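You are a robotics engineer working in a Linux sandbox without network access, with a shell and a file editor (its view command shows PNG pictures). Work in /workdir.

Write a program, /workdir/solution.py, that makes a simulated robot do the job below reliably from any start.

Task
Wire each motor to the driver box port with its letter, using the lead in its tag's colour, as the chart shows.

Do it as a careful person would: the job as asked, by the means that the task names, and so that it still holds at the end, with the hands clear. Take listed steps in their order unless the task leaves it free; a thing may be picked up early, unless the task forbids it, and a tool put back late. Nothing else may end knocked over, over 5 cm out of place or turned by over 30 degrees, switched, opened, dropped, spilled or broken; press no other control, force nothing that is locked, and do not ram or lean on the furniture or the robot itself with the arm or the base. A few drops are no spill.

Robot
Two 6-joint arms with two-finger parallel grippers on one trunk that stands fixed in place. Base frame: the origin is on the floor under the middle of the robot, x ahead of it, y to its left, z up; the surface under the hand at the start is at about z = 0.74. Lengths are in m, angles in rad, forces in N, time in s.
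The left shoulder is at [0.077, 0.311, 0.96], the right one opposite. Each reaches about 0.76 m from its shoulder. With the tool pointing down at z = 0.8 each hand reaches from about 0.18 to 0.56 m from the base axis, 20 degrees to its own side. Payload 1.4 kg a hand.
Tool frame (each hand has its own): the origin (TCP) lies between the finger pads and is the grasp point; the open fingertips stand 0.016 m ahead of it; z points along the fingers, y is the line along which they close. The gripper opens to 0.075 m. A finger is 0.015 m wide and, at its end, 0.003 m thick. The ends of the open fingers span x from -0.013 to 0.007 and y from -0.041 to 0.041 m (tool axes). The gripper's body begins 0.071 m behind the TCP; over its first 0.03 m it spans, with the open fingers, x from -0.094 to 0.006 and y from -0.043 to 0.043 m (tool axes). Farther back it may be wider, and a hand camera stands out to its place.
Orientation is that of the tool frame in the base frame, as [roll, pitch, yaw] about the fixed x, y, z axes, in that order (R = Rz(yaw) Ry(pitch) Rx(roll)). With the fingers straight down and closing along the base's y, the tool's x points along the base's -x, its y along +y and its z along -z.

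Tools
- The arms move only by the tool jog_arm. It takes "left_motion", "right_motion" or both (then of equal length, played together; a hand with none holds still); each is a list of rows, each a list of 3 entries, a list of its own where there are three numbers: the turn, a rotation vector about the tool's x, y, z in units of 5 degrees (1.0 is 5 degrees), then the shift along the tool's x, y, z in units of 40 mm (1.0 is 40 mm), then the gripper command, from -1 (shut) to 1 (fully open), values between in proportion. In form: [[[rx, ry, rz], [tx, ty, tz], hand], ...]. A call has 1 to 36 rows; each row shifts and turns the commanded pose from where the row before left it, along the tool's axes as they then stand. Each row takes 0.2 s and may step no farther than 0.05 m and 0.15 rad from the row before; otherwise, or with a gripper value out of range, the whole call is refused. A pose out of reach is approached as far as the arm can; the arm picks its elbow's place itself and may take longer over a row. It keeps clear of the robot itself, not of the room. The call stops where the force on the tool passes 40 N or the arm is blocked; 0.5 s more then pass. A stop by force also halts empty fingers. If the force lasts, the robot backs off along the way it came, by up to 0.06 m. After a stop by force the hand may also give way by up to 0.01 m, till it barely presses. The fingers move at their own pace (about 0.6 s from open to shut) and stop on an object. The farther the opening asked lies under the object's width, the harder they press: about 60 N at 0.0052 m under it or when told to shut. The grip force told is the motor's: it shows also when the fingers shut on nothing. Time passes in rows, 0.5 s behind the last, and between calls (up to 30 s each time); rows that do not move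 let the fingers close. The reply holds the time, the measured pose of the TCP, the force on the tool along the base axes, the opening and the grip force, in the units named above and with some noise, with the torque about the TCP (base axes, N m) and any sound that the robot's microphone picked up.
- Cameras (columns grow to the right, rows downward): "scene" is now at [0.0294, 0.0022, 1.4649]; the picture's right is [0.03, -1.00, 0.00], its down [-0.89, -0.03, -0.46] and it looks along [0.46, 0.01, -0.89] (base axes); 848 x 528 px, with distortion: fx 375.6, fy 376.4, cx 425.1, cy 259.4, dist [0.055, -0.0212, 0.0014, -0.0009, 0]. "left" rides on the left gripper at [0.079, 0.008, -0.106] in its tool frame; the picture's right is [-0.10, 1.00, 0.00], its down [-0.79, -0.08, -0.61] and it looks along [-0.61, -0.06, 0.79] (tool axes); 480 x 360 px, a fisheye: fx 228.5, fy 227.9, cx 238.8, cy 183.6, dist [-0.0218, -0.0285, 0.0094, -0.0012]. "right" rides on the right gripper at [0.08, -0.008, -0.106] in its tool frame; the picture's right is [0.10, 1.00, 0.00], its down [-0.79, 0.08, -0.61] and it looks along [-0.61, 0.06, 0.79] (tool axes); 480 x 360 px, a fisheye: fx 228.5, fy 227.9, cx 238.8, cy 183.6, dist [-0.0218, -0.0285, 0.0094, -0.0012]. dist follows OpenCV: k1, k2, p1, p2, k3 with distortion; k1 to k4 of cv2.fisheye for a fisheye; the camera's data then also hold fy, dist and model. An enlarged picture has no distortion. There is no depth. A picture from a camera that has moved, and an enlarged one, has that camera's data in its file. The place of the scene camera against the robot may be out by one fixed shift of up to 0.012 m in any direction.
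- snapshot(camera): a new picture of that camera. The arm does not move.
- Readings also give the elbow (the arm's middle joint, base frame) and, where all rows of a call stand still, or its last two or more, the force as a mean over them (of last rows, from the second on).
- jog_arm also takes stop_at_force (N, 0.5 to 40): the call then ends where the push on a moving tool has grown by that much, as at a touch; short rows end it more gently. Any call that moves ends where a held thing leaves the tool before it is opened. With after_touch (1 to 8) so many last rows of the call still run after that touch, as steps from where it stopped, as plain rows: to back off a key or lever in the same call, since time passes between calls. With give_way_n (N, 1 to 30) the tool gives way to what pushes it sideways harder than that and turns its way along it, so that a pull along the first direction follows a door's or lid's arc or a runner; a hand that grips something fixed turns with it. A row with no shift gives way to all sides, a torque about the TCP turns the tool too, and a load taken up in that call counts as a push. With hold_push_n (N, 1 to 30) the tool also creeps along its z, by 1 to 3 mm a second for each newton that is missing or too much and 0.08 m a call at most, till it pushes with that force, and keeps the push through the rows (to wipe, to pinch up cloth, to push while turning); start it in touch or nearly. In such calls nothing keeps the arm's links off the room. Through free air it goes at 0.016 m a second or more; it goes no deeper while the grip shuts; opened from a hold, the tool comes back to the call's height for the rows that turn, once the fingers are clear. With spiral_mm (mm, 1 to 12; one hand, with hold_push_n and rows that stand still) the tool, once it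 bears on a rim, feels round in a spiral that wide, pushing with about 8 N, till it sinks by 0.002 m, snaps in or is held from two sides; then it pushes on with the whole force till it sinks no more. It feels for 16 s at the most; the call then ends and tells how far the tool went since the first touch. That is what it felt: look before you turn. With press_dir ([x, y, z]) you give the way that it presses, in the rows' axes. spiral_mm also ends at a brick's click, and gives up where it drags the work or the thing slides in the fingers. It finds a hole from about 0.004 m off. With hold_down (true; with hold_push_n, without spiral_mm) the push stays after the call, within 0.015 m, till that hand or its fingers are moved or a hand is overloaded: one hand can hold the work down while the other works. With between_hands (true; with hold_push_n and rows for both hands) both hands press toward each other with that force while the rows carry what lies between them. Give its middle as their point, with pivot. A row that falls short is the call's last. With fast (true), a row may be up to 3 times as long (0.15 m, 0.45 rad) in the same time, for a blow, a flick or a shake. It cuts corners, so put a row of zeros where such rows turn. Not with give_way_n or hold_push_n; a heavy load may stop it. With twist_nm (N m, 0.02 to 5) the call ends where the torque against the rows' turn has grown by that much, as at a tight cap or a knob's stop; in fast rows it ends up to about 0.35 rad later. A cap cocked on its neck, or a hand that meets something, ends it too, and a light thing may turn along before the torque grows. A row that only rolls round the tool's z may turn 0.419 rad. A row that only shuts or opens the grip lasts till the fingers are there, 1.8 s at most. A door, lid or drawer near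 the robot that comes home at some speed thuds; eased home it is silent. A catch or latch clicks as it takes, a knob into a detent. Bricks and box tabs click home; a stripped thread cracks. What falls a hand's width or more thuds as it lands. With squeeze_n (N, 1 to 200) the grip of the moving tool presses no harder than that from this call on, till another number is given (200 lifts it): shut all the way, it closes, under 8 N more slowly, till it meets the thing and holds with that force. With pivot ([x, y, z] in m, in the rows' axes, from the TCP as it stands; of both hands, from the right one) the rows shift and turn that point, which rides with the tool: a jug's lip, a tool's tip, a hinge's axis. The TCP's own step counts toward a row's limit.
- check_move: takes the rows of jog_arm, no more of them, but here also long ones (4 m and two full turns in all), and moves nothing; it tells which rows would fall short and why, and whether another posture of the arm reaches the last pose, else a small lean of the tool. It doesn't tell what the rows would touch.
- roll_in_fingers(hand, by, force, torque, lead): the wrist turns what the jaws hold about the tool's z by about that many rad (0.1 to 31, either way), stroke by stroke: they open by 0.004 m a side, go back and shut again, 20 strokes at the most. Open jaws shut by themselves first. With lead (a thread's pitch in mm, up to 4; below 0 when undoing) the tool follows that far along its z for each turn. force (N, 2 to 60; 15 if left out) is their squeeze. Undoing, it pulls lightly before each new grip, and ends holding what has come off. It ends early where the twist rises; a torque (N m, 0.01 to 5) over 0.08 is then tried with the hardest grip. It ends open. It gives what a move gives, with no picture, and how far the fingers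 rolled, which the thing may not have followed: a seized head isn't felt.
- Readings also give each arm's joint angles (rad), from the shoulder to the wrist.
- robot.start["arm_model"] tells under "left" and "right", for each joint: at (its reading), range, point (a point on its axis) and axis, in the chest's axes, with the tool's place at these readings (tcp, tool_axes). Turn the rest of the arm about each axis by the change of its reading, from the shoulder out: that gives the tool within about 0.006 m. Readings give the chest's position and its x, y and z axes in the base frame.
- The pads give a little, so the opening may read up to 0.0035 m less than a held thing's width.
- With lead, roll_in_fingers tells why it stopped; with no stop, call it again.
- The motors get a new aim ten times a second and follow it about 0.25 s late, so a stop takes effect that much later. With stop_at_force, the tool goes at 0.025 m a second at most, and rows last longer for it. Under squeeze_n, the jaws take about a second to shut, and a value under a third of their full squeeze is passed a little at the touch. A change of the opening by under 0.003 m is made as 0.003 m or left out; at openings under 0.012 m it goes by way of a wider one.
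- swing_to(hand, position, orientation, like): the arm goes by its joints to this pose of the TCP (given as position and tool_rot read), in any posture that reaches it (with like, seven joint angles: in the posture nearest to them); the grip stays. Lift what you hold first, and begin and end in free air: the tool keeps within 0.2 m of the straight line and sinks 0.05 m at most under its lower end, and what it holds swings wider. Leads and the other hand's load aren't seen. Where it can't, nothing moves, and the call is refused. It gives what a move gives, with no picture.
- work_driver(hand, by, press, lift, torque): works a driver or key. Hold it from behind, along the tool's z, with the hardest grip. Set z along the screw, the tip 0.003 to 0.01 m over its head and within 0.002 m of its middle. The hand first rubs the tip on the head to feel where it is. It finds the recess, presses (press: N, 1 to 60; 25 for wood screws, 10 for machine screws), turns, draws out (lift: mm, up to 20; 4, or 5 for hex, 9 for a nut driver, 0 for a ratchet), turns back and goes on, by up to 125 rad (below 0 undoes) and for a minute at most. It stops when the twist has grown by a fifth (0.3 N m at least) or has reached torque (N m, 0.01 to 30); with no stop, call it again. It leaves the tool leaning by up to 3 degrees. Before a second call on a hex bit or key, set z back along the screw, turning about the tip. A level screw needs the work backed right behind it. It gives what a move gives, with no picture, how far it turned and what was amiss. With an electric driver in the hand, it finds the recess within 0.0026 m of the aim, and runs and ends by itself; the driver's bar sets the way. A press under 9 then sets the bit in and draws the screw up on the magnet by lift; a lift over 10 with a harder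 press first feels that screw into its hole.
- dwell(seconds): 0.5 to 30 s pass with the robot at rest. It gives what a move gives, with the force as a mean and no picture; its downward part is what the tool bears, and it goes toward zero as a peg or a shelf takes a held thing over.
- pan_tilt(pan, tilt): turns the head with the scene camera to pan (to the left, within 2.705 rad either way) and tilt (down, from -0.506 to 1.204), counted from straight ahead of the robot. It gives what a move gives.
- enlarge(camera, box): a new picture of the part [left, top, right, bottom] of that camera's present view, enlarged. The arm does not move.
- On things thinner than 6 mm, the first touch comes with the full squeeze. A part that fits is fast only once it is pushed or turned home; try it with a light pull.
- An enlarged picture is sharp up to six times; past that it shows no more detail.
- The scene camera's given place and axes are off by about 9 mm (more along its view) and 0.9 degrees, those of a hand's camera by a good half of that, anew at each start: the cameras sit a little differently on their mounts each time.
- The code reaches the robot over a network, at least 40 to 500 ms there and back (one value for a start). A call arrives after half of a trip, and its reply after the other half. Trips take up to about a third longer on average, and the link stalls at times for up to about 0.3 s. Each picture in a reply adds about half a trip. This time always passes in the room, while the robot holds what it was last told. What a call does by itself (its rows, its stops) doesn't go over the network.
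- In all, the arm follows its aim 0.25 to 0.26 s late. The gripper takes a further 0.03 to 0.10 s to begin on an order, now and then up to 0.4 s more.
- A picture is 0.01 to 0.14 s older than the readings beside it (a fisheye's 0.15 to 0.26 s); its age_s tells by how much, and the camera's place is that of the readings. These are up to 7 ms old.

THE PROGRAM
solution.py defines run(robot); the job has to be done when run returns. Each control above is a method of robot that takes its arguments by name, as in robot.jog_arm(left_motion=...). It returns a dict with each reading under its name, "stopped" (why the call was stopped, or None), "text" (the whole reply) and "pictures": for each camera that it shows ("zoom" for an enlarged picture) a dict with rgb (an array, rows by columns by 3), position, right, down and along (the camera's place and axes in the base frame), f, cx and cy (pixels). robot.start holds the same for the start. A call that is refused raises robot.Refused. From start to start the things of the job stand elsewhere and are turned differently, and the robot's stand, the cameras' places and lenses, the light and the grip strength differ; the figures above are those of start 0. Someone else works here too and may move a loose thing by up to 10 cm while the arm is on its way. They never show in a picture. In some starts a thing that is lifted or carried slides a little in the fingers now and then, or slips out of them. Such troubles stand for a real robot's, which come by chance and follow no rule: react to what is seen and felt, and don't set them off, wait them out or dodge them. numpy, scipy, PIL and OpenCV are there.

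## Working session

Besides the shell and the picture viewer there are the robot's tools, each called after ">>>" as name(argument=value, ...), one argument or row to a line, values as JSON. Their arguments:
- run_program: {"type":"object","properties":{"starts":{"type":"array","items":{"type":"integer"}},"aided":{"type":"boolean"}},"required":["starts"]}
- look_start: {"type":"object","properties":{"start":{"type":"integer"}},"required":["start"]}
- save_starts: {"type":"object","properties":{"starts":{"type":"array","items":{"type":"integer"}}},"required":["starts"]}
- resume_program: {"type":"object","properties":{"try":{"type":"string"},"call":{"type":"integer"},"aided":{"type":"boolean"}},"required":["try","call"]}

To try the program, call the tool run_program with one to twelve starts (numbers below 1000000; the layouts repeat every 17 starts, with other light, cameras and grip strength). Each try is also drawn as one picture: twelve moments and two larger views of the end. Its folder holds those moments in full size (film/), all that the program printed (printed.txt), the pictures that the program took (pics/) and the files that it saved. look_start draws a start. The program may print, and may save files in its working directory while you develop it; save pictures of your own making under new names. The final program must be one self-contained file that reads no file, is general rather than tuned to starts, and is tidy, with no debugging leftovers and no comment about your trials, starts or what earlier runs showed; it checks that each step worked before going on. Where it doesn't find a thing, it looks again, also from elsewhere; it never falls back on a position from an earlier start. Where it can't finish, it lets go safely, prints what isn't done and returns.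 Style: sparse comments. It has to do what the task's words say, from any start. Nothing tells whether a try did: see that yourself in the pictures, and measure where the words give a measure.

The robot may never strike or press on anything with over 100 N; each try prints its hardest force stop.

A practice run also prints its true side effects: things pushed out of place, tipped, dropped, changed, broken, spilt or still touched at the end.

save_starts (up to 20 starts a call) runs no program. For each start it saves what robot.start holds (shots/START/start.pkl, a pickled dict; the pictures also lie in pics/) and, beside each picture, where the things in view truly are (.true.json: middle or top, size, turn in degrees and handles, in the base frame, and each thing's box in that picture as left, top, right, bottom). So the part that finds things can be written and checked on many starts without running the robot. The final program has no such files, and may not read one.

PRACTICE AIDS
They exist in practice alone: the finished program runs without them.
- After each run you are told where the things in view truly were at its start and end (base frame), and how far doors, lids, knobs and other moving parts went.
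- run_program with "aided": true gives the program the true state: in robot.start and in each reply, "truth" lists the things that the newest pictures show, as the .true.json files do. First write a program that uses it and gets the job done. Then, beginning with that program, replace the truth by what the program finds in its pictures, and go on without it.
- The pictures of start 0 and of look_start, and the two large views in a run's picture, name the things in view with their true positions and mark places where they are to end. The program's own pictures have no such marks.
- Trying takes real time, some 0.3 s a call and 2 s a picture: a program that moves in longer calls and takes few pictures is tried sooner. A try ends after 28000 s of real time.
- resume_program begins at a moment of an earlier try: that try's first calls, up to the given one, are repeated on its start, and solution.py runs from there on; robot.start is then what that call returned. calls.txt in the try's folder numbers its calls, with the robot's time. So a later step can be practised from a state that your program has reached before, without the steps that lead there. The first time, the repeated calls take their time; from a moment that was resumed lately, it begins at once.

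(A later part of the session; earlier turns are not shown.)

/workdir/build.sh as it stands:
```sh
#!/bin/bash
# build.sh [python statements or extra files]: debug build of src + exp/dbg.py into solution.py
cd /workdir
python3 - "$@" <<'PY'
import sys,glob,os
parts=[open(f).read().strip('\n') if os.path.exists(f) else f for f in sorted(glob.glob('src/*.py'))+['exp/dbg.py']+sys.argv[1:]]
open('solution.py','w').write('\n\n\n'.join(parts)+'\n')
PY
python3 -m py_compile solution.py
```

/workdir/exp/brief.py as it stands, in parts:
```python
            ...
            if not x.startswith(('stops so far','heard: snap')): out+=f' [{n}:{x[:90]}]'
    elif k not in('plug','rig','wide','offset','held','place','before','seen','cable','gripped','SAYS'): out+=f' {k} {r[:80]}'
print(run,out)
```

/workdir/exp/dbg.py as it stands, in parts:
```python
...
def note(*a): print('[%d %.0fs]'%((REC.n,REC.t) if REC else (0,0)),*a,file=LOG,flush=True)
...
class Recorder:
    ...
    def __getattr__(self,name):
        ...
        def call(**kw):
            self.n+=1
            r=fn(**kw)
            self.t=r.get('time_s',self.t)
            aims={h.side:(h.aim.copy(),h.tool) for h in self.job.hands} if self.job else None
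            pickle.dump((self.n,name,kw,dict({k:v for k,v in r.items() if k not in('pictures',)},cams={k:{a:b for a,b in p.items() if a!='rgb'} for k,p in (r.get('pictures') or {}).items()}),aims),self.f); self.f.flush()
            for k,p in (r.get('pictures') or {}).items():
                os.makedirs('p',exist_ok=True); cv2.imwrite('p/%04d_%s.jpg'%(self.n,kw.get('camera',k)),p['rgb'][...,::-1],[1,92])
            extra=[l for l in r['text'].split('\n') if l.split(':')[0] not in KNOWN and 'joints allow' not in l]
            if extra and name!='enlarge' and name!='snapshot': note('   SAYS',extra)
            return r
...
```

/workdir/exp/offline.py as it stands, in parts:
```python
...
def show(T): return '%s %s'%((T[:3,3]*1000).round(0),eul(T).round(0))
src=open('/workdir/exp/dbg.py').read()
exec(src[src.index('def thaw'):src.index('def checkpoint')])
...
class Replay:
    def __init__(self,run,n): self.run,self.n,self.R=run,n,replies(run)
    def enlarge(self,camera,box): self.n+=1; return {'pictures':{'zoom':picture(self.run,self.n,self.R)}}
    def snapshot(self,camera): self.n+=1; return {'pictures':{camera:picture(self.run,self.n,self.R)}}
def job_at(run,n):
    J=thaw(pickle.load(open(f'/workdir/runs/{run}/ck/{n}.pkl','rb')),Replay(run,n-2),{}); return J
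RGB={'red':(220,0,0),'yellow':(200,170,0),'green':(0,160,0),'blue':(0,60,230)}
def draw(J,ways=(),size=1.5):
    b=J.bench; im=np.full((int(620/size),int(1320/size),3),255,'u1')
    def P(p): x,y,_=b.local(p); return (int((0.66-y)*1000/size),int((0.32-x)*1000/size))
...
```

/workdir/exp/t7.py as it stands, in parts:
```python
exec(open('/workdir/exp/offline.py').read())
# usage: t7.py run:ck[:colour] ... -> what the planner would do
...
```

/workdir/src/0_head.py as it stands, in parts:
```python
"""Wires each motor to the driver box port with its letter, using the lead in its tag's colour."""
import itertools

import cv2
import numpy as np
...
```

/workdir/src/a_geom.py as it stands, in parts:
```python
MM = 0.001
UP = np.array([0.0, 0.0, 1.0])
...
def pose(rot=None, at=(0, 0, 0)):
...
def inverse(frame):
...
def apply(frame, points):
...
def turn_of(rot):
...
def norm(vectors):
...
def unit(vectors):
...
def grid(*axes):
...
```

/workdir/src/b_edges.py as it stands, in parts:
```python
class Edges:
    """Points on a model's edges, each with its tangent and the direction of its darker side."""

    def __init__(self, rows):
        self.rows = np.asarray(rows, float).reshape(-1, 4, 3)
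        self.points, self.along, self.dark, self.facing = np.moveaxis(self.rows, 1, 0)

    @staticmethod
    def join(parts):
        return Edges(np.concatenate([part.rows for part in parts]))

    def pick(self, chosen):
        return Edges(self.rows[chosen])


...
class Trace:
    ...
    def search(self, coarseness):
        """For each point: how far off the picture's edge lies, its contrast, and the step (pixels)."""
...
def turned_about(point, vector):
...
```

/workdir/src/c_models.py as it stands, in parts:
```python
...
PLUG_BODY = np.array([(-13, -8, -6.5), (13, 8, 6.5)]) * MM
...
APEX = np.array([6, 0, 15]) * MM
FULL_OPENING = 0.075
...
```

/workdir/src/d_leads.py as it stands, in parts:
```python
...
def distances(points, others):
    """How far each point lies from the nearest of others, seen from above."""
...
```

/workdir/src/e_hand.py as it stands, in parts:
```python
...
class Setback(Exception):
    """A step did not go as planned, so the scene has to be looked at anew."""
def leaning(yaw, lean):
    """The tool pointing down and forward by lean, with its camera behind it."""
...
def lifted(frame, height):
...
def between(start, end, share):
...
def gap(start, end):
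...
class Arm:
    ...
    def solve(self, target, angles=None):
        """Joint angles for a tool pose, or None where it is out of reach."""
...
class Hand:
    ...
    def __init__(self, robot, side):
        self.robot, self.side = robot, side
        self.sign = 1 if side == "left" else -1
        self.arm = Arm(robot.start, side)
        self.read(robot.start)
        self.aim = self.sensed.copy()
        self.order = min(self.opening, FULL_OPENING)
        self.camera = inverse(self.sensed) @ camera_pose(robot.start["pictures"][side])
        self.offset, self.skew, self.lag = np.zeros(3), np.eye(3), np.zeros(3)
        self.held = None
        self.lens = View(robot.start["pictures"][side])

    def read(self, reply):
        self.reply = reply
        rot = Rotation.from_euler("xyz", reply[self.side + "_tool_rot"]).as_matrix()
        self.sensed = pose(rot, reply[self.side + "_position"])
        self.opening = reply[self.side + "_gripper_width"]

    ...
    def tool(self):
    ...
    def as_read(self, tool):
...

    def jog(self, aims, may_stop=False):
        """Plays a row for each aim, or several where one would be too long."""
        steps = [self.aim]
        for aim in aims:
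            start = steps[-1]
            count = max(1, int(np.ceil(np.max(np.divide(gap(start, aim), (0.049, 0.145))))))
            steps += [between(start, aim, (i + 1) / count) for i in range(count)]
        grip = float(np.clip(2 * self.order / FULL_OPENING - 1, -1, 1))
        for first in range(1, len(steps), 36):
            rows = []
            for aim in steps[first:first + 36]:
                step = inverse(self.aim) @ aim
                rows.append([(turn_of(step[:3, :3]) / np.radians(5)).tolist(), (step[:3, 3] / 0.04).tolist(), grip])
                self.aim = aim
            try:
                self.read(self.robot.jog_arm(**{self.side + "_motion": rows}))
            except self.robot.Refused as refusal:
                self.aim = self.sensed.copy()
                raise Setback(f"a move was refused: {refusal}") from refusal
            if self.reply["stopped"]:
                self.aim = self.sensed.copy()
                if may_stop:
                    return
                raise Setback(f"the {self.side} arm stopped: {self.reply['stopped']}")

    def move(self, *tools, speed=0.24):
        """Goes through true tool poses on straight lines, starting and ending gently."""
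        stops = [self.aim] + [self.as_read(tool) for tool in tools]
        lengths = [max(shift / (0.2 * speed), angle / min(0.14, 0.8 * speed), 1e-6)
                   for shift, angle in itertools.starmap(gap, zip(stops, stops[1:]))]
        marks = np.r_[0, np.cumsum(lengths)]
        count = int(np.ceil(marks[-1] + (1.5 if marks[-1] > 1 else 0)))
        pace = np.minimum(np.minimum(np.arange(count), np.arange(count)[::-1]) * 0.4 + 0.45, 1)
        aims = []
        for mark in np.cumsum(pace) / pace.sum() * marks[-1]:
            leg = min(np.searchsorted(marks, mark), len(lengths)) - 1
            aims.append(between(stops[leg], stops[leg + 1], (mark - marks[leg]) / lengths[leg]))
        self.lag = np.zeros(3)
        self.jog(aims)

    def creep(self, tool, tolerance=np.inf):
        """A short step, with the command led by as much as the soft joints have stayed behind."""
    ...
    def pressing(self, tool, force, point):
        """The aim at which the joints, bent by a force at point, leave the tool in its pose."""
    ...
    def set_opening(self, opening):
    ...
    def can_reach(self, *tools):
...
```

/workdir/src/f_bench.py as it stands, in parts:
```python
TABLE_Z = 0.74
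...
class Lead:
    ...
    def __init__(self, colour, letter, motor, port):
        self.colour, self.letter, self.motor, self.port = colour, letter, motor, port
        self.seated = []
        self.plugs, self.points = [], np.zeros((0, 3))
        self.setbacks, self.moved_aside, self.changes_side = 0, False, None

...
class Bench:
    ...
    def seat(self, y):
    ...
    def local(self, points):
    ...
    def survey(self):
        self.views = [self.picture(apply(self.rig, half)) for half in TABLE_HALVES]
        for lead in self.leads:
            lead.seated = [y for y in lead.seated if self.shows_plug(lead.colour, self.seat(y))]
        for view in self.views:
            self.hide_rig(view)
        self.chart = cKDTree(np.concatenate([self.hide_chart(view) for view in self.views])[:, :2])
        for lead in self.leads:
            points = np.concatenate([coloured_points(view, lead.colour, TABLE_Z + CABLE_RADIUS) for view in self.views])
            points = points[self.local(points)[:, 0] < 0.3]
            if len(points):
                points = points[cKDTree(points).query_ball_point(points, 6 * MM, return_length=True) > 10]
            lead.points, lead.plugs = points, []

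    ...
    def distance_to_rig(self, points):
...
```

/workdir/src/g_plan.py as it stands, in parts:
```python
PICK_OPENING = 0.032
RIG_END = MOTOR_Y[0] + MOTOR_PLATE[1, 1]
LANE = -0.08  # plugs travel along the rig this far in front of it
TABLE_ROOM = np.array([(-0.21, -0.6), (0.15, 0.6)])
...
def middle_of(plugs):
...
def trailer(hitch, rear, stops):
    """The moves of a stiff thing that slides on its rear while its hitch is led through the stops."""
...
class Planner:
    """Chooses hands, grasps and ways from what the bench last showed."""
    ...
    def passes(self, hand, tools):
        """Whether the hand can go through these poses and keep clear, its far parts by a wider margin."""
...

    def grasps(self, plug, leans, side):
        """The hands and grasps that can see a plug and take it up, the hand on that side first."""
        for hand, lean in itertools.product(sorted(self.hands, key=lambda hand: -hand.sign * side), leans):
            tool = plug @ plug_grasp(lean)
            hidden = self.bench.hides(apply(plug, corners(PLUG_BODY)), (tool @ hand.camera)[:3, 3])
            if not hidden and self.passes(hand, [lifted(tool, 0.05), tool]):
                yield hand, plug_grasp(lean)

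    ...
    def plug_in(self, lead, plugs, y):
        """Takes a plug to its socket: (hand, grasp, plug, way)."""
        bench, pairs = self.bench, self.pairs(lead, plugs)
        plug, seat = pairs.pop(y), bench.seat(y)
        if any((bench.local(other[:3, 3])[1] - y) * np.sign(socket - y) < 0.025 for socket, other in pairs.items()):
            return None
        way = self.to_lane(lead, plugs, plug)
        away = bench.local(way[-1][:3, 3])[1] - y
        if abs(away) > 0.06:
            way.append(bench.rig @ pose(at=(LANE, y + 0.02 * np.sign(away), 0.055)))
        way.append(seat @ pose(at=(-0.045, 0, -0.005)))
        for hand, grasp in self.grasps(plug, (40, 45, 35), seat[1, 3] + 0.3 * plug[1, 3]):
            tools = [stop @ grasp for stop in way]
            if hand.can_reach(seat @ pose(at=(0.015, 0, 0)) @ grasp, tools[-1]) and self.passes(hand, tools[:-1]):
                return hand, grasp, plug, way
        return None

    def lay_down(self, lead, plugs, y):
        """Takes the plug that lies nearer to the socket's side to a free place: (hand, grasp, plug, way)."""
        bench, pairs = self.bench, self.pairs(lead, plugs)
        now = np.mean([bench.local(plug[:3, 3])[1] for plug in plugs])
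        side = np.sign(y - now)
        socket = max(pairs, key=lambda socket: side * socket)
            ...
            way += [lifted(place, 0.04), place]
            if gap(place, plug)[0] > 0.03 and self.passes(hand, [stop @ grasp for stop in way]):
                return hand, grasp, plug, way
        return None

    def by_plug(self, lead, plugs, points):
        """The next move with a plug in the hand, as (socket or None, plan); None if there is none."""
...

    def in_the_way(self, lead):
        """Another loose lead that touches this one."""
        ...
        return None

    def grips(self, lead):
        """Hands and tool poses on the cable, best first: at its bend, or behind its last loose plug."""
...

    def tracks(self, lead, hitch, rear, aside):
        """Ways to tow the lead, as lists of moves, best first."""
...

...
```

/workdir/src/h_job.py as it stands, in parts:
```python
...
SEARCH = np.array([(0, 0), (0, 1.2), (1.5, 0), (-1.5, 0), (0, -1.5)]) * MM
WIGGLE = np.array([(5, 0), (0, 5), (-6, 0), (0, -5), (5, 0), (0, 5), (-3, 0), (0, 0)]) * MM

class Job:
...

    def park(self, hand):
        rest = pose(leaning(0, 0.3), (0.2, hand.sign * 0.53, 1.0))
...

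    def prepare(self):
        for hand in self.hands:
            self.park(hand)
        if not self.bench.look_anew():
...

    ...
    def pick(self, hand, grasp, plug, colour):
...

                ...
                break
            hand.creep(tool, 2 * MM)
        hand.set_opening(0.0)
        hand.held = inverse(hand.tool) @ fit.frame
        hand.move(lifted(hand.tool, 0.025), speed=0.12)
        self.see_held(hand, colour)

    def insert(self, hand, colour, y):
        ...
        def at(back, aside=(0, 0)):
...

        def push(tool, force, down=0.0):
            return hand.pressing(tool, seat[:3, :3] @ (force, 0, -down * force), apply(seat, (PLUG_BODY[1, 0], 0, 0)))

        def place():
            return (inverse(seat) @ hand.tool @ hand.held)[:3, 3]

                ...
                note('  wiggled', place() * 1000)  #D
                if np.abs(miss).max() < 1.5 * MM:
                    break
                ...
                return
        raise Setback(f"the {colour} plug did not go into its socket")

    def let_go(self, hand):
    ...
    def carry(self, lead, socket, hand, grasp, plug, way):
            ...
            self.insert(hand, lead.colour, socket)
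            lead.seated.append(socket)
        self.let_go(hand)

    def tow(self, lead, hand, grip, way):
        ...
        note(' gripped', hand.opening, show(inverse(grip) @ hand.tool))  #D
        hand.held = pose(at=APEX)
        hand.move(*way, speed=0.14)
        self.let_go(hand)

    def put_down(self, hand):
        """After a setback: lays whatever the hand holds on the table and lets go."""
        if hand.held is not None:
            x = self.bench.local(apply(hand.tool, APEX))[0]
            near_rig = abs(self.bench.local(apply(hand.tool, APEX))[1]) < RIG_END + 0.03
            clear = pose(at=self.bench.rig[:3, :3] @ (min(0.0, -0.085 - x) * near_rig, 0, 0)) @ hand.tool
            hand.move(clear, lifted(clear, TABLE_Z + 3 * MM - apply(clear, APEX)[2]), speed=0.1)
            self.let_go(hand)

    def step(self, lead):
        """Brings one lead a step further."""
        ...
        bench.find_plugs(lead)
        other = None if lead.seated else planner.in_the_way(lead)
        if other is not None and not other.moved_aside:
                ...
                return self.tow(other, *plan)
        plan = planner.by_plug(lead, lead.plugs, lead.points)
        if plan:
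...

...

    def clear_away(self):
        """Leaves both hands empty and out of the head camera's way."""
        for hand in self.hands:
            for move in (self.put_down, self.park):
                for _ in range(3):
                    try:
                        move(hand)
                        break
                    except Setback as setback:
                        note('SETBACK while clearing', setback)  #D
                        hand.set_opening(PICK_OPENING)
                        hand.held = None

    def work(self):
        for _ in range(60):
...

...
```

```bash
cd /workdir && python3 - <<'E'
p='src/e_hand.py'; s=open(p).read()
s=s.replace('''        self.held = None
        self.lens''','''        self.held, self.strayed = None, False
        self.rest = pose(leaning(0, 0.3), (0.2, self.sign * 0.53, 1.0))
        self.lens''')
old=s[s.index("    def jog(self"):s.index("    def move(self")]
new='''    def rows(self, aims):
        grip = float(np.clip(2 * self.order / FULL_OPENING - 1, -1, 1))
        steps = [inverse(start) @ end for start, end in zip([self.aim] + aims, aims)]
        return {self.side + "_motion": [[(turn_of(step[:3, :3]) / np.radians(5)).tolist(), (step[:3, 3] / 0.04).tolist(), grip]
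                                        for step in steps]}

    def jog(self, aims, may_stop=False):
        """Plays a row for each aim, or several where one would be too long; returns what was heard."""
        steps, heard = [], ""
        for start, aim in zip([self.aim] + aims, aims):
            count = max(1, int(np.ceil(np.max(np.divide(gap(start, aim), (0.049, 0.145))))))
            steps += [between(start, aim, (i + 1) / count) for i in range(count)]
        for first in range(0, len(steps), 36):
            batch = steps[first:first + 36]
            reply = self.robot.jog_arm(**self.rows(batch))
            self.read(reply)
            self.aim, heard = batch[-1], heard + str(reply.get("heard", ""))
            if reply["stopped"] or "out of reach" in reply["text"]:
                self.read(self.robot.dwell(seconds=0.6))
                self.aim, self.lag, self.strayed = self.sensed, np.zeros(3), True
                if may_stop:
                    break
                raise Setback(f"the {self.side} arm did not get there: {reply['stopped'] or 'out of reach'}")
        return heard

    def could_go(self, *tools):
        """Asks the robot whether the hand can go through these poses and back to rest."""
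        aims = [self.as_read(tool) for tool in tools] + [self.rest]
        try:
            return "fall short" not in self.robot.check_move(**self.rows(aims))["text"]
        except self.robot.Refused:
            return False

    def park(self):
        if gap(self.sensed, self.rest)[0] > 0.05:
            with suppress(Setback):
                self.move(lifted(self.tool, max(0.0, TABLE_Z + 0.1 - self.tool[2, 3])), self.rest)
        if self.strayed:
            self.read(self.robot.swing_to(hand=self.side, position=self.rest[:3, 3].tolist(),
                                          orientation=Rotation.from_matrix(self.rest[:3, :3]).as_euler("xyz").tolist(),
                                          like=np.insert(self.arm.solve(self.rest), 2, 0).tolist()))
            self.strayed = bool(self.reply["stopped"])
            self.aim = self.sensed if self.strayed else self.rest

'''
s=s.replace(old,new)
s=s.replace('''        self.lag = np.zeros(3)
        self.jog(aims)
''','''        self.lag = np.zeros(3)
        self.jog(aims)
        if self.strayed:  # after a stop, only a rest in free air tells where the command lies
            self.aim = self.sensed
''')
s=s.replace('''    def read(self, reply):
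        self.reply = reply
''','''    def read(self, reply):
        self.reply = reply
''')
open(p,'w').write(s)

p='src/0_head.py'; s=open(p).read()
s=s.replace("import itertools\n","import itertools\nfrom contextlib import suppress\n"); open(p,'w').write(s)

p='src/h_job.py'; s=open(p).read()
old=s[s.index("    def park(self, hand):"):s.index("    def prepare(self)")]
s=s.replace(old,"").replace("self.park(hand)","hand.park()")
old=s[s.index("    def clear_away(self):"):s.index("    def work(self)")]
new='''    def clear_away(self):
        """Leaves both hands empty and out of the head camera's way."""
        for hand in self.hands:
            if hand.held is not None:
                with suppress(Setback):
                    self.put_down(hand)
            if hand.held is not None:
                hand.set_opening(PICK_OPENING)
                hand.held = None
            with suppress(self.robot.Refused):
                hand.park()

'''
s=s.replace(old,new)
old=s[s.index("    def put_down(self"):s.index("    def step(self")]
new='''    def put_down(self, hand):
        """After a setback: lays whatever the hand holds on the table and lets go."""
        x, y, _ = self.bench.local(apply(hand.tool, APEX))
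        back = min(0.0, LANE - x) if abs(y) < RIG_END + 0.03 and x < 0.02 else 0.0
        hand.move(pose(at=self.bench.rig[:3, :3] @ (back, 0, 0)) @ hand.tool, speed=0.1)
        hand.move(lifted(hand.tool, TABLE_Z + 4 * MM - apply(hand.tool, APEX)[2]), speed=0.1)
        self.let_go(hand)

'''
s=s.replace(old,new)
s=s.replace('''            hand.creep(tool, 2 * MM)
        hand.set_opening(0.0)
''','''            hand.creep(tool, 2 * MM)
        if np.abs(miss).max() > 7 * MM:
            raise Setback(f"the fingers do not get around the {colour} plug")
        hand.set_opening(0.0)
''')
old=s[s.index("        def push(tool, force, down=0.0):"):s.index("        def place():")]
new='''        def push(tool, force, across=(0, 0)):
            force = seat[:3, :3] @ (force, across[0], across[1] - 0.1 * max(force, 0))
            return hand.pressing(tool, force, apply(seat, (PLUG_BODY[1, 0], 0, 0)))

'''
s=s.replace(old,new)
old=s[s.index("                if np.abs(miss).max() < 1.5 * MM:"):s.index("        raise Setback(f\"the {colour} plug did not go into its socket\")")]
new='''                if not 1.5 * MM < np.abs(miss).max() < 7 * MM:
                    break
                hand.lag += seat[:3, 1:3] @ miss
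            if np.abs(miss).max() > 4 * MM:
                continue
            home = at(0.002, aside)
            for peak in (22 + attempt, 26 + attempt):
                ramp = [push(home, force) for force in np.linspace(4, peak, 6)]
                heard = hand.jog(ramp + [push(home, peak, across) for across in DITHER] + ramp[::-1] + [push(home, 0)], may_stop=True)
                deepest = place()[0]
                note('  pushed', place() * 1000, hand.strayed and 'stop' or None, 'snap' in heard)  #D
                hand.jog([push(home, force) for force in (-1.5, -3)])
                note('  pulled', place() * 1000)  #D
                if place()[0] < max(deepest - 6 * MM, -0.012):
                    break
                if "snap" in heard:
                    hand.jog([pose(at=hand.lag) @ hand.sensed])
                    return
'''
s=s.replace(old,new)
s=s.replace("WIGGLE = ","DITHER = ((3, 0), (0, 3), (-3, 0), (0, -3))  # N across a push, to break the friction\nWIGGLE = ")
s=s.replace("            lead.seated.append(socket)\n","            lead.latched.add(socket)\n")
s=s.replace('''        hand.held = pose(at=APEX)
''','''        hand.held = pose(at=APEX)
        if hand.opening < 0.7 * MM:
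            raise Setback(f"the fingers missed the {lead.colour} cable")
''')
old=s[s.index("        other = None if lead.seated"):s.index("        plan = planner.by_plug(")]
s=s.replace(old,"")
s=s.replace("            except Setback as setback:\n                note('SETBACK', setback)","            except (Setback, self.robot.Refused) as setback:\n                note('SETBACK', setback)")
open(p,'w').write(s)

p='src/f_bench.py'; s=open(p).read()
s=s.replace("        self.seated = []\n","        self.latched, self.seated = set(), []\n")
s=s.replace("self.setbacks, self.moved_aside, self.changes_side = 0, False, None","self.setbacks, self.changes_side = 0, None")
s=s.replace("[y for y in lead.seated if self.shows_plug","[y for y in lead.latched if self.shows_plug")
open(p,'w').write(s)

p='src/g_plan.py'; s=open(p).read()
old=s[s.index("    def in_the_way(self"):s.index("    def grips(self")]
s=s.replace(old,"")
s=s.replace('''            if hand.can_reach(seat @ pose(at=(0.015, 0, 0)) @ grasp, tools[-1]) and self.passes(hand, tools[:-1]):
''','''            if (hand.can_reach(seat @ pose(at=(0.015, 0, 0)) @ grasp) and self.passes(hand, tools[:-1])
                    and self.allowed(hand, plug @ grasp, tools + [seat @ grasp])):
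''')
s=s.replace('''            if gap(place, plug)[0] > 0.03 and self.passes(hand, [stop @ grasp for stop in way]):
''','''            tools = [stop @ grasp for stop in way]
            if gap(place, plug)[0] > 0.03 and self.passes(hand, tools) and self.allowed(hand, plug @ grasp, tools):
''')
s=s.replace('''    def grasps(self, plug''','''    @staticmethod
    def allowed(hand, grip, tools):
        return hand.could_go(lifted(grip, 0.1), lifted(grip, -0.012), *tools, lifted(tools[-1], 0.07))

    def grasps(self, plug''')
old=s[s.index("    def tracks(self"):]
new='''    def tracks(self, lead, hitch, rear):
        """Ways to tow the lead, as lists of moves, best first."""
        bench, found = self.bench, []
        rot, others = bench.rig[:3, :3], cKDTree(bench.others(lead)[:, :2])
        ends = np.array([plug[:3, 3] for plug in lead.plugs] or [rear])
        loose = lead.points[distances(lead.points, ends) < norm(hitch - rear) + 0.03][::25]
        outward = rot[:, 1] * np.sign(bench.local(hitch)[1])
        for out, length, angle in grid((0, 0.06, 0.12), (0.05, 0.1, 0.15, 0.2, 0.26), np.radians(np.arange(0, 360, 20))):
            direction = rot @ (np.cos(angle), np.sin(angle), 0)
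            stops = [hitch + out * outward, hitch + out * outward + length * direction]
            goal = bench.local(stops[-1])[:2]
            tethered = any(norm(goal - (-0.04, y)) > 0.24 for y in lead.seated)
            if tethered or np.any((goal < TABLE_ROOM[0]) | (goal > TABLE_ROOM[1])) or direction @ unit(hitch - rear) < -0.3:
                continue
            moves = trailer(hitch, rear, stops)
            scrape = min(0.02, bench.distance_to_rig(np.concatenate([apply(move, ends) for move in moves[1:]])).min())
            after = bench.local(apply(moves[-1], ends))
            room = others.query(apply(moves[-1], loose)[:, :2])[0].min(initial=1)
            cost = out + length + 8 * (0.02 - scrape) + 5 * max(0.0, 0.025 - room)
            cost += 4 * max(0.0, -0.15 - after[:, 0].min()) + 3 * max(0.0, after[:, 0].max() - 0.04)
            found.append((cost, moves))
        return [moves for _, moves in sorted(found, key=lambda item: item[0])[:25]]

    def tows(self, lead):
        """Tows that can be made, as (hand, grip, way, the move that the lead is to make)."""
        tried = []
        for hand, grip in self.grips(lead):
            hitch = apply(grip, APEX)
            rear = middle_of(lead.plugs)[:3, 3] if lead.plugs else lead.points[np.argmax(distances(lead.points, [hitch]))]
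            raised = lifted(turned_about(rear, 0.25 * np.cross(unit(hitch - rear), UP)) @ grip, 0.005)
            if any(gap(grip, other) < (0.02, 0) and gap(grip, other)[1] < 0.3 for other in tried):
                continue
            tried.append(grip)
            for moves in self.tracks(lead, hitch, rear):
                way = [move @ raised for move in moves] + [lifted(moves[-1] @ grip, 0.003)]
                if self.passes(hand, [grip] + way[::2] + way[-1:]):
                    yield hand, grip, way, moves[-1]
            if len(tried) > 8:
                return

    def by_cable(self, lead):
        """Tows the lead, with its plugs on their noses, to where they can be taken up: (hand, grip, way)."""
        if len(lead.points) < 100:
            return None
        others = []
        for hand, grip, way, move in itertools.islice(self.tows(lead), 80):
            plugs = [move @ plug for plug in lead.plugs]
            if len(plugs) == len(lead.empty) and not self.by_plug(lead, plugs, apply(move, lead.points)):
                others.append((hand, grip, way))
            elif self.allowed(hand, grip, way):
                return hand, grip, way
        return next((plan for plan in others if self.allowed(*plan)), None)
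'''
new=new.replace("gap(grip, other) < (0.02, 0) and gap(grip, other)[1] < 0.3","np.all(np.less(gap(grip, other), (0.02, 0.3)))")
s=s.replace(old,new)
open(p,'w').write(s)

p='exp/offline.py'; s=open(p).read()
s=s.replace("    def enlarge(","    Refused=KeyError\n    def check_move(self,**k): return {'text':'every row is in reach'}\n    def enlarge(")
s=s.replace("Replay(run,n-2),{}); return J","""Replay(run,n-2),{})
    for l in J.bench.leads: l.__dict__.setdefault('latched',set(l.seated))
    for h in J.hands: h.__dict__.setdefault('rest',pose(leaning(0, 0.3), (0.2, h.sign * 0.53, 1.0)))
    return J""")
open(p,'w').write(s)
p='exp/dbg.py'; s=open(p).read()
s=s.replace("            self.n+=1\n            r=fn(**kw)\n","            self.n+=1\n            r=fn(**kw)\n            if name=='check_move':\n                if 'fall short' in r['text']: note('check',r['text'][:160])\n                return r\n")
open(p,'w').write(s)
E
python3 exp/t7.py 020_start5:17:red:blue 020_start4:17:red:blue 020_start2:27 020_start2:37 017_start10:17:red:blue 020_start3:67 2>&1| grep -v ^plug
```

```text
  TOW red right [  37. -292.   16.] [-180.   15.  106.] [ -57. -326.   19.] [180.  15. 117.]
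020_start5:17:red:blue red 1.1s
  CARRY blue left None lean 40 [-80. -79.   8.] [  0.   0. -45.]
020_start5:17:red:blue blue 0.5s
  TOW red right [  57. -327.   16.] [180.  15. 137.] [-143. -327.   19.] [-180.   15.  130.]
020_start4:17:red:blue red 0.8s
  CARRY blue left None lean 40 [-80. -79.   8.] [  0.   0. -45.]
020_start4:17:red:blue blue 0.4s
  TOW red right [ -89. -347.   16.] [180.  15. 160.] [-114. -390.   19.] [180.  15. 171.]
020_start2:27 red 0.6s
  TOW red right [-117. -372.   16.] [180.  15. 166.] [-195. -309.   19.] [180.  15. 137.]
020_start2:37 red 0.8s
Traceback (most recent call last):
  File "/workdir/exp/t7.py", line 9, in <module>
    todo=[l for l in J.bench.leads if l.empty]
                                      ^^^^^^^
  File "/workdir/src/f_bench.py", line 17, in empty
    return [y for y in sorted((self.motor, self.port), reverse=True) if y not in self.seated]
                               ^^^^^^^^^^
AttributeError: 'Lead' object has no attribute 'motor'
```

View /workdir/tmp/a.png

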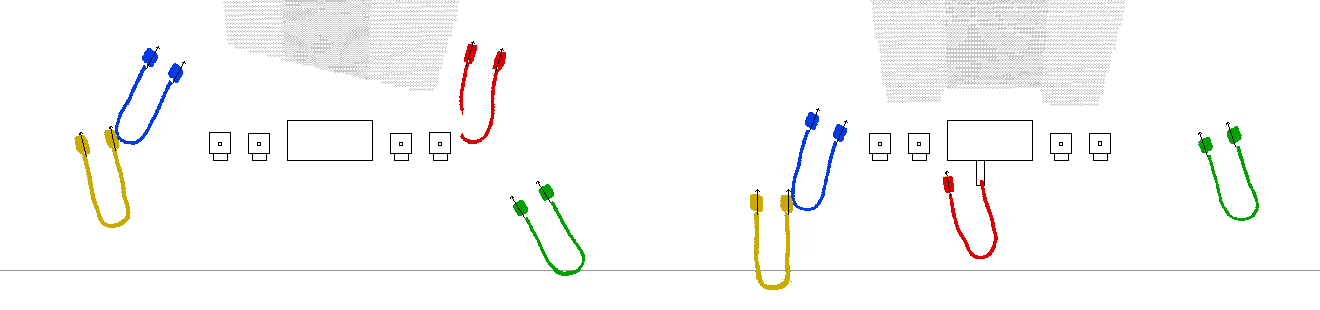

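```bash
cd /workdir && ./build.sh "LIMIT=650" && python3 - <<'E'
p='exp/brief.py'; s=open(p).read()
s=s.replace("print(run,out)","""lines=out.split('\\n'); N=int(__import__('os').environ.get('N',16))
if __import__('os').environ.get('BAD'): lines=[l for l in lines if re.search(r'!!|\\[|seated|TOW|p-?\\d+/|stop',l)]+lines[-1:]
print(run,'\\n'.join(l[:230] for l in lines[:N]), '...(%d more)'%(len(lines)-N) if len(lines)>N else '')""")
s=s.replace("'SAYS'): out+=","'SAYS','check'): out+=")
open(p,'w').write(s)
E
```

```text
(no output)
```

>>> run_program(
  starts=[1,2,4,5,6,9,10,15,16],
)

```text
start 1: the program ran to its end; ended at 687 s after 472 calls; force stops 5, the hardest at 42 N; side effects: none; picture: runs/023_start1/film.png
truly, at the start (base frame, m): red lead middle [0.463, -0.404, 0.743]; red plug middle [0.54, -0.335, 0.746], turned -65.0 degrees; red plug middle [0.565, -0.389, 0.746], turned -65.0 degrees; yellow lead middle [0.264, 0.36, 0.742]; yellow plug middle [0.356, 0.408, 0.746], turned -79.0 degrees; yellow plug middle [0.367, 0.349, 0.746], turned -79.0 degrees; green lead middle [0.306, -0.51, 0.743]; green plug middle [0.409, -0.5, 0.746], turned -68.0 degrees; green plug middle [0.386, -0.444, 0.747], turned -68.0 degrees; blue lead middle [0.46, 0.27, 0.743]; blue plug middle [0.564, 0.264, 0.746], turned -76.0 degrees; blue plug middle [0.55, 0.322, 0.746], turned -76.0 degrees
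truly, at the end (base frame, m): red lead middle [0.323, -0.124, 0.743]; red plug middle [0.341, -0.017, 0.746], turned -33.0 degrees; red plug middle [0.424, -0.076, 0.746], turned -52.0 degrees; yellow lead middle [0.35, 0.048, 0.759]; yellow plug middle [0.447, 0.092, 0.776], turned -89.0 degrees; yellow plug middle [0.447, 0.007, 0.776], turned -90.0 degrees; green lead middle [0.323, -0.16, 0.753]; green plug middle [0.34, -0.298, 0.746], turned -157.0 degrees; green plug middle [0.447, -0.107, 0.776], turned -90.0 degrees; blue lead middle [0.36, -0.173, 0.76]; blue plug middle [0.447, -0.27, 0.776], turned -91.0 degrees; blue plug middle [0.446, -0.071, 0.776], turned -84.0 degrees
Not done: motor X is not wired to port X with the red lead.
Not done: motor Z is not wired to port Z with the green lead.

start 2: the program ran to its end; ended at 677 s after 489 calls; force stops 0; side effects: rig blue lead is still touched; picture: runs/023_start2/film.png
truly, at the start (base frame, m): red lead middle [0.566, -0.311, 0.743]; red plug middle [0.632, -0.335, 0.746], turned -127.0 degrees; yellow lead middle [0.421, 0.391, 0.743]; yellow plug middle [0.522, 0.414, 0.746], turned -94.0 degrees; yellow plug middle [0.518, 0.354, 0.746], turned -94.0 degrees; green lead middle [0.365, -0.513, 0.743]; green plug middle [0.463, -0.478, 0.746], turned -53.0 degrees; green plug middle [0.427, -0.43, 0.746], turned -53.0 degrees; blue lead middle [0.398, 0.274, 0.743]; blue plug middle [0.497, 0.245, 0.746], turned -89.0 degrees; blue plug middle [0.497, 0.305, 0.746], turned -89.0 degrees
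truly, at the end (base frame, m): red lead middle [0.324, -0.065, 0.743]; red plug middle [0.367, 0.034, 0.746], turned -70.0 degrees; red plug middle [0.393, -0.033, 0.746], turned -82.0 degrees; yellow lead middle [0.35, 0.049, 0.759]; yellow plug middle [0.447, 0.092, 0.776], turned -90.0 degrees; yellow plug middle [0.447, 0.007, 0.776], turned -90.0 degrees; green lead middle [0.365, -0.513, 0.743]; green plug middle [0.463, -0.478, 0.746], turned -53.0 degrees; green plug middle [0.427, -0.43, 0.746], turned -53.0 degrees; blue lead middle [0.105, -0.53, 1.035]; blue plug middle [0.119, -0.551, 0.938], turned -58.0 degrees; blue plug middle [0.095, -0.512, 0.933], turned -58.0 degrees
Not done: motor X is not wired to port X with the red lead.
Not done: motor Z is not wired to port Z with the green lead.
Not done: motor E is not wired to port E with the blue lead.

start 4: the program ran to its end; ended at 457 s after 313 calls; force stops 2, the hardest at 40 N; side effects: none; picture: runs/023_start4/film.png
truly, at the start (base frame, m): red lead middle [0.578, -0.357, 0.743]; red plug middle [0.673, -0.317, 0.746], turned -84.0 degrees; red plug middle [0.68, -0.377, 0.746], turned -84.0 degrees; yellow lead middle [0.272, 0.385, 0.743]; yellow plug middle [0.372, 0.414, 0.746], turned -91.0 degrees; yellow plug middle [0.371, 0.354, 0.746], turned -91.0 degrees; green lead middle [0.404, -0.54, 0.743]; green plug middle [0.507, -0.535, 0.746], turned -70.0 degrees; green plug middle [0.487, -0.478, 0.746], turned -70.0 degrees; blue lead middle [0.43, 0.307, 0.743]; blue plug middle [0.512, 0.249, 0.746], turned -114.0 degrees; blue plug middle [0.536, 0.304, 0.746], turned -114.0 degrees; wiring chart middle [0.663, -0.057, 0.873], turned -91.0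 degrees
truly, at the end (base frame, m): red lead middle [0.362, 0.069, 0.758]; red plug middle [0.447, 0.17, 0.776], turned -90.0 degrees; red plug middle [0.447, -0.031, 0.775], turned -91.0 degrees; yellow lead middle [0.35, 0.048, 0.759]; yellow plug middle [0.447, 0.092, 0.776], turned -90.0 degrees; yellow plug middle [0.447, 0.006, 0.776], turned -89.0 degrees; green lead middle [0.35, -0.149, 0.759]; green plug middle [0.447, -0.192, 0.776], turned -90.0 degrees; green plug middle [0.447, -0.107, 0.776], turned -90.0 degrees; blue lead middle [0.362, -0.173, 0.759]; blue plug middle [0.447, -0.27, 0.776], turned -90.0 degrees; blue plug middle [0.447, -0.069, 0.776], turned -90.0 degrees

start 5: the program ran to its end; ended at 399 s after 295 calls; force stops 0; side effects: none; picture: runs/023_start5/film.png
truly, at the start (base frame, m): red lead middle [0.615, -0.292, 0.743]; red plug middle [0.72, -0.279, 0.746], turned -104.0 degrees; red plug middle [0.705, -0.337, 0.746], turned -104.0 degrees; yellow lead middle [0.446, 0.443, 0.743]; yellow plug middle [0.537, 0.492, 0.746], turned -79.0 degrees; yellow plug middle [0.549, 0.433, 0.746], turned -79.0 degrees; green lead middle [0.342, -0.455, 0.743]; green plug middle [0.443, -0.43, 0.746], turned -59.0 degrees; green plug middle [0.412, -0.379, 0.746], turned -59.0 degrees; blue lead middle [0.61, 0.38, 0.743]; blue plug middle [0.681, 0.306, 0.746], turned -121.0 degrees; blue plug middle [0.712, 0.358, 0.746], turned -121.0 degrees
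truly, at the end (base frame, m): red lead middle [0.412, 0.116, 0.758]; red plug middle [0.497, 0.22, 0.776], turned -90.0 degrees; red plug middle [0.497, 0.019, 0.775], turned -90.0 degrees; yellow lead middle [0.4, 0.098, 0.759]; yellow plug middle [0.497, 0.142, 0.776], turned -90.0 degrees; yellow plug middle [0.497, 0.056, 0.776], turned -89.0 degrees; green lead middle [0.4, -0.099, 0.759]; green plug middle [0.497, -0.142, 0.776], turned -90.0 degrees; green plug middle [0.497, -0.057, 0.776], turned -90.0 degrees; blue lead middle [0.412, -0.12, 0.759]; blue plug middle [0.497, -0.22, 0.776], turned -90.0 degrees; blue plug middle [0.497, -0.019, 0.776], turned -90.0 degrees

start 6: the program ran to its end; ended at 668 s after 576 calls; force stops 1, the hardest at 40 N; side effects: none; picture: runs/023_start6/film.png
truly, at the start (base frame, m): red lead middle [0.512, -0.297, 0.744]; red plug middle [0.609, -0.266, 0.746], turned -89.0 degrees; red plug middle [0.613, -0.318, 0.746], turned -85.0 degrees; yellow lead middle [0.446, 0.399, 0.743]; yellow plug middle [0.526, 0.465, 0.746], turned -68.0 degrees; yellow plug middle [0.549, 0.409, 0.746], turned -68.0 degrees; green lead middle [0.484, -0.358, 0.744]; green plug middle [0.556, -0.432, 0.746], turned -119.0 degrees; green plug middle [0.586, -0.379, 0.747], turned -118.0 degrees; blue lead middle [0.558, 0.284, 0.743]; blue plug middle [0.664, 0.265, 0.746], turned -75.0 degrees; blue plug middle [0.649, 0.322, 0.746], turned -75.0 degrees
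truly, at the end (base frame, m): red lead middle [0.415, 0.133, 0.761]; red plug middle [0.497, 0.219, 0.776], turned -89.0 degrees; red plug middle [0.496, 0.02, 0.776], turned -95.0 degrees; yellow lead middle [0.404, 0.119, 0.759]; yellow plug middle [0.497, 0.142, 0.776], turned -90.0 degrees; yellow plug middle [0.497, 0.057, 0.776], turned -90.0 degrees; green lead middle [0.373, 0.26, 0.744]; green plug middle [0.367, 0.146, 0.747], turned -178.0 degrees; green plug middle [0.412, 0.184, 0.747], turned -153.0 degrees; blue lead middle [0.412, -0.114, 0.759]; blue plug middle [0.497, -0.22, 0.776], turned -91.0 degrees; blue plug middle [0.497, -0.019, 0.775], turned -89.0 degrees
Not done: motor Z is not wired to port Z with the green lead.

start 9: the program ran to its end; ended at 457 s after 297 calls; force stops 0; side effects: none; picture: runs/023_start9/film.png
truly, at the start (base frame, m): red lead middle [0.594, -0.165, 0.743]; red plug middle [0.686, -0.107, 0.746], turned -100.0 degrees; red plug middle [0.676, -0.166, 0.746], turned -100.0 degrees; yellow lead middle [0.316, 0.508, 0.742]; yellow plug middle [0.419, 0.515, 0.746], turned -104.0 degrees; yellow plug middle [0.405, 0.456, 0.746], turned -104.0 degrees; green lead middle [0.397, -0.348, 0.743]; green plug middle [0.5, -0.341, 0.746], turned -70.0 degrees; green plug middle [0.479, -0.285, 0.746], turned -70.0 degrees; blue lead middle [0.411, 0.404, 0.743]; blue plug middle [0.514, 0.403, 0.746], turned -74.0 degrees; blue plug middle [0.497, 0.461, 0.746], turned -74.0 degrees
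truly, at the end (base frame, m): red lead middle [0.416, 0.208, 0.758]; red plug middle [0.497, 0.32, 0.776], turned -90.0 degrees; red plug middle [0.497, 0.119, 0.775], turned -91.0 degrees; yellow lead middle [0.4, 0.199, 0.759]; yellow plug middle [0.497, 0.242, 0.776], turned -90.0 degrees; yellow plug middle [0.497, 0.157, 0.776], turned -90.0 degrees; green lead middle [0.4, 0.001, 0.759]; green plug middle [0.497, -0.042, 0.776], turned -90.0 degrees; green plug middle [0.497, 0.043, 0.776], turned -91.0 degrees; blue lead middle [0.412, -0.02, 0.759]; blue plug middle [0.497, -0.12, 0.776], turned -90.0 degrees; blue plug middle [0.497, 0.081, 0.775], turned -90.0 degrees

start 10: the program ran to its end; ended at 660 s after 622 calls; force stops 0; side effects: none; picture: runs/023_start10/film.png
truly, at the start (base frame, m): red lead middle [0.567, -0.348, 0.743]; red plug middle [0.663, -0.306, 0.746], turned -119.0 degrees; red plug middle [0.633, -0.358, 0.746], turned -119.0 degrees; yellow lead middle [0.41, 0.277, 0.743]; yellow plug middle [0.493, 0.341, 0.746], turned -70.0 degrees; yellow plug middle [0.514, 0.284, 0.746], turned -70.0 degrees; green lead middle [0.464, -0.456, 0.743]; green plug middle [0.522, -0.541, 0.746], turned -129.0 degrees; green plug middle [0.56, -0.494, 0.746], turned -129.0 degrees; blue lead middle [0.511, 0.161, 0.744]; blue plug middle [0.563, 0.072, 0.746], turned -88.0 degrees; blue plug middle [0.561, 0.132, 0.746], turned -88.0 degrees
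truly, at the end (base frame, m): red lead middle [0.329, -0.146, 0.743]; red plug middle [0.381, -0.018, 0.746], turned -80.0 degrees; red plug middle [0.385, -0.267, 0.747], turned 167.0 degrees; yellow lead middle [0.41, 0.277, 0.743]; yellow plug middle [0.493, 0.341, 0.746], turned -70.0 degrees; yellow plug middle [0.514, 0.284, 0.746], turned -70.0 degrees; green lead middle [0.399, -0.309, 0.743]; green plug middle [0.438, -0.406, 0.746], turned -143.0 degrees; green plug middle [0.471, -0.376, 0.746], turned -152.0 degrees; blue lead middle [0.511, 0.161, 0.744]; blue plug middle [0.563, 0.072, 0.746], turned -88.0 degrees; blue plug middle [0.561, 0.132, 0.746], turned -88.0 degrees
Not done: motor X is not wired to port X with the red lead.
Not done: motor Y is not wired to port Y with the yellow lead.
Not done: motor Z is not wired to port Z with the green lead.
Not done: motor E is not wired to port E with the blue lead.

start 15: the program ran to its end; ended at 643 s after 436 calls; force stops 1, the hardest at 40 N; side effects: none; picture: runs/023_start15/film.png
truly, at the start (base frame, m): red lead middle [0.537, -0.317, 0.744]; red plug middle [0.613, -0.248, 0.746], turned -64.0 degrees; red plug middle [0.639, -0.302, 0.746], turned -64.0 degrees; yellow lead middle [0.436, 0.363, 0.743]; yellow plug middle [0.54, 0.366, 0.746], turned -105.0 degrees; yellow plug middle [0.524, 0.308, 0.746], turned -105.0 degrees; green lead middle [0.485, -0.355, 0.743]; green plug middle [0.586, -0.373, 0.746], turned -83.0 degrees; green plug middle [0.579, -0.313, 0.746], turned -83.0 degrees; blue lead middle [0.566, 0.351, 0.745]; blue plug middle [0.667, 0.321, 0.746], turned -84.0 degrees; blue plug middle [0.66, 0.381, 0.746], turned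 -84.0 degrees
truly, at the end (base frame, m): red lead middle [0.411, 0.12, 0.759]; red plug middle [0.497, 0.22, 0.776], turned -90.0 degrees; red plug middle [0.497, 0.02, 0.776], turned -93.0 degrees; yellow lead middle [0.4, 0.1, 0.759]; yellow plug middle [0.497, 0.142, 0.776], turned -90.0 degrees; yellow plug middle [0.497, 0.057, 0.776], turned -91.0 degrees; green lead middle [0.415, 0.057, 0.744]; green plug middle [0.441, -0.054, 0.746], turned -155.0 degrees; green plug middle [0.462, -0.01, 0.746], turned -168.0 degrees; blue lead middle [0.412, -0.116, 0.757]; blue plug middle [0.497, -0.22, 0.776], turned -90.0 degrees; blue plug middle [0.497, -0.019, 0.775], turned -90.0 degrees
Not done: motor Z is not wired to port Z with the green lead.

start 16: the program ran to its end; ended at 490 s after 440 calls; force stops 2, the hardest at 40 N; side effects: none; picture: runs/023_start16/film.png
truly, at the start (base frame, m): red lead middle [0.499, -0.329, 0.744]; red plug middle [0.607, -0.307, 0.746], turned -116.0 degrees; red plug middle [0.58, -0.361, 0.746], turned -116.0 degrees; yellow lead middle [0.362, 0.322, 0.744]; yellow plug middle [0.464, 0.32, 0.746], turned -108.0 degrees; yellow plug middle [0.448, 0.263, 0.747], turned -110.0 degrees; green lead middle [0.485, -0.4, 0.743]; green plug middle [0.559, -0.472, 0.746], turned -118.0 degrees; green plug middle [0.586, -0.419, 0.746], turned -118.0 degrees; blue lead middle [0.431, 0.287, 0.743]; blue plug middle [0.516, 0.229, 0.746], turned -107.0 degrees; blue plug middle [0.535, 0.286, 0.746], turned -108.0 degrees
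truly, at the end (base frame, m): red lead middle [0.385, 0.059, 0.765]; red plug middle [0.445, 0.165, 0.776], turned -74.0 degrees; red plug middle [0.447, -0.031, 0.775], turned -91.0 degrees; yellow lead middle [0.35, 0.048, 0.759]; yellow plug middle [0.447, 0.092, 0.776], turned -89.0 degrees; yellow plug middle [0.447, 0.007, 0.776], turned -90.0 degrees; green lead middle [0.35, -0.148, 0.759]; green plug middle [0.447, -0.192, 0.776], turned -90.0 degrees; green plug middle [0.447, -0.107, 0.776], turned -91.0 degrees; blue lead middle [0.362, -0.169, 0.759]; blue plug middle [0.447, -0.27, 0.776], turned -91.0 degrees; blue plug middle [0.447, -0.069, 0.776], turned -90.0 degrees
```

```bash
cd /workdir
for s in 1 2; do N=22 python3 exp/brief.py 023_start$s; done; for s in 4 5 9; do BAD=1 python3 exp/brief.py 023_start$s; done
```

```text
023_start1 
#17 24s CARRY red r None (79,-284,25°)>(-80,79,45°)
#36 50s CARRY red r 0.019 (-41,-162,-36°)>(-58,19,0°) w-8 w-8 p-9/-14 w-6 p-5/-7 p-3/-4 w-7 w-6 p-7/-20 w-8 p-5/-6 [93:stopped in row 9 (right hand): the force on the tool passed its limit at 40 N (the reading] p-4(stop)/-5 [98:st
#106 154s TOW red l  (-179,5,152°)>(-170,-44,167°)
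#120 174s TOW red l  (-170,-37,167°)>(-162,-86,179°)
#134 194s CARRY red r 0.019 (-17,16,12°)>(-58,19,0°) !!137 the red plug is not where it was seen
#140 204s TOW red l  (-156,-69,177°)>(-164,-118,-178°)
#157 224s TOW red l  (-151,-85,174°)>(-176,-128,172°) [167:left hand out of reach, approached as far as the arm can: row 7 (row 7: the arm would meet] !!168 the left arm did not get there: out of reach
#176 249s CARRY blue l None (103,314,15°)>(-80,-139,-45°)
#194 276s CARRY blue r -0.019 (-65,142,52°)>(-58,-19,0°) w-7 p-6/-8 p-6/-7 w-7 p-8/-18 w-7 w-7 w-7 p-4/-6 p-4/-6 w-4 w-4 p-5/-5 p-5/-5 [255:stopped in row 1 (right hand): the force on the tool passed its limit at 40 N (the reading
#263 386s CARRY blue r -0.019 (-38,-20,-10°)>(-58,-19,0°) w-8 w-8 p-6/-8 p-4/-6 w-6 w-7 w-8 p-4S/-5
#307 452s CARRY blue r -0.22 (-79,-134,-32°)>(-58,-220,0°) w-7 p-6/-7 [330:stopped in row 11 (right hand): the arm was blocked; the commanded pose is now the measure] p-5(stop)/-6 w-8 w-7 p-1S(stop)/-2
#350 512s CARRY yellow l 0.057 (-94,400,10°)>(-58,57,0°) w-6 w-6 p-1S/-3
#378 552s CARRY yellow l 0.1420 (-138,248,73°)>(-58,142,0°) [386:left hand out of reach, approached as far as the arm can: row 1 (row 1: joint 6 at its end] !!387 the left arm did not get there: out of reach
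#391 568s CARRY yellow l 0.1420 (-138,248,73°)>(-58,142,0°) w-9 p-9/-10 p-10/-20 w-6 p0S/-2
#430 625s CARRY green r -0.057 (-79,-418,7°)>(-58,-57,0°) w-9 w-9 w-9 p-10/-16 w-8 w-8 w-8 p-2S/-4 
023_start2 
#17 23s TOW red r  (57,-308,168°)>(-84,-360,168°)
#29 40s TOW red r  (-94,-304,-134°)>(-188,-270,-144°) [48:right hand out of reach, approached as far as the arm can: row 1 (row 1: the arm would mee] !!49 the right arm did not get there: out of reach
#53 60s CARRY red r None (-42,-253,-45°)>(-80,79,45°)
#69 83s CARRY red r None (-72,76,30°)>(-105,79,0°) [85:right hand out of reach, approached as far as the arm can: row 9 (row 9: the arm would mee]
#89 107s CARRY red r 0.019 (-34,-115,-62°)>(-58,19,0°) w-8 w-7 p-8/-15 w-6 p-3/-6 p-3/-5 w-5 w-8 w-12 w-9 w-9 w-9 p-9/-11 p-9/-11 !!158 the red plug did not go into its socket [163:right hand out of reach, approached as far as the
#167 216s CARRY red r 0.019 (-71,16,8°)>(-58,19,0°) w-7 w-7 w-6 p-4/-5 p-2/-4 w-5 w-5 w-5 p-5/-7 p-5/-7 w-8 p-8/-15 w-9 w-9 w-9 p-9/-13 w-9 w-9 w-10 p-9/-12 !!247 the red plug did not go into its socket [252:right hand out of reac
#256 346s CARRY blue l None (36,295,2°)>(-80,-119,-45°)
#272 369s CARRY blue r -0.019 (-76,165,55°)>(-58,-19,0°) w-7 p-6/-7 p-5/-6 w-6 p-6/-8 p-7/-33 w-7 w-7 p-7/-14 w-8 w-8 p-8/-14 w-7 w-7 p-8/-12 p-7/-12 !!342 the blue plug did not go into its socket [347:right hand out of reach, app
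#351 489s CARRY blue r -0.019 (-69,-24,-2°)>(-58,-19,0°) w-8 w-9 w-9 p-9/-16 w-6 p-2/-4 p-2/-4 w-9 w-9 p-12/-26 w-8 w-8 p-9/-13 w-8 w-8 w-8 !!418 the blue plug did not go into its socket [423:right hand out of reach, approached as
#427 596s !!430 the blue lead is out of sight or reach [431:right hand out of reach, approached as far as the arm can: row 1 (row 1: the arm would mee]
#435 604s CARRY yellow l 0.057 (57,404,-3°)>(-58,57,0°) w-5 p0S/-2
#462 640s CARRY yellow l 0.1420 (-116,259,66°)>(-58,142,0°) w-5 p0S/-1 
023_start4 #17 25s TOW red r  (55,-324,130°)>(-145,-324,124°)
#29 44s TOW red r  (-146,-315,120°)>(-171,-272,106°) [34:stopped in row 4 (right hand): the force on the tool passed its limit at 40 N (the reading] !!35 the right arm did not get there: stopped in row 4 (right han
#39 57s TOW red r  (-146,-315,119°)>(-171,-272,106°)
#67 99s CARRY red r 0.019 (-60,-175,-40°)>(-58,19,0°) w-5 [87:stopped in row 7 (right hand): the force on the tool passed its limit at 40 N (the reading] p1S(stop)/0
#112 163s CARRY blue r -0.019 (-64,174,40°)>(-58,-19,0°) w-8 w-8 p-9/-18 w-6 p-1S/-3
#313 455s 
023_start5 #17 21s TOW red r  (36,-292,108°)>(-104,-343,122°)
#29 38s TOW red r  (-109,-341,126°)>(-156,-324,118°)
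#295 398s 
023_start9 #17 25s TOW red r  (40,-315,169°)>(-148,-384,162°)
#297 456s 
```

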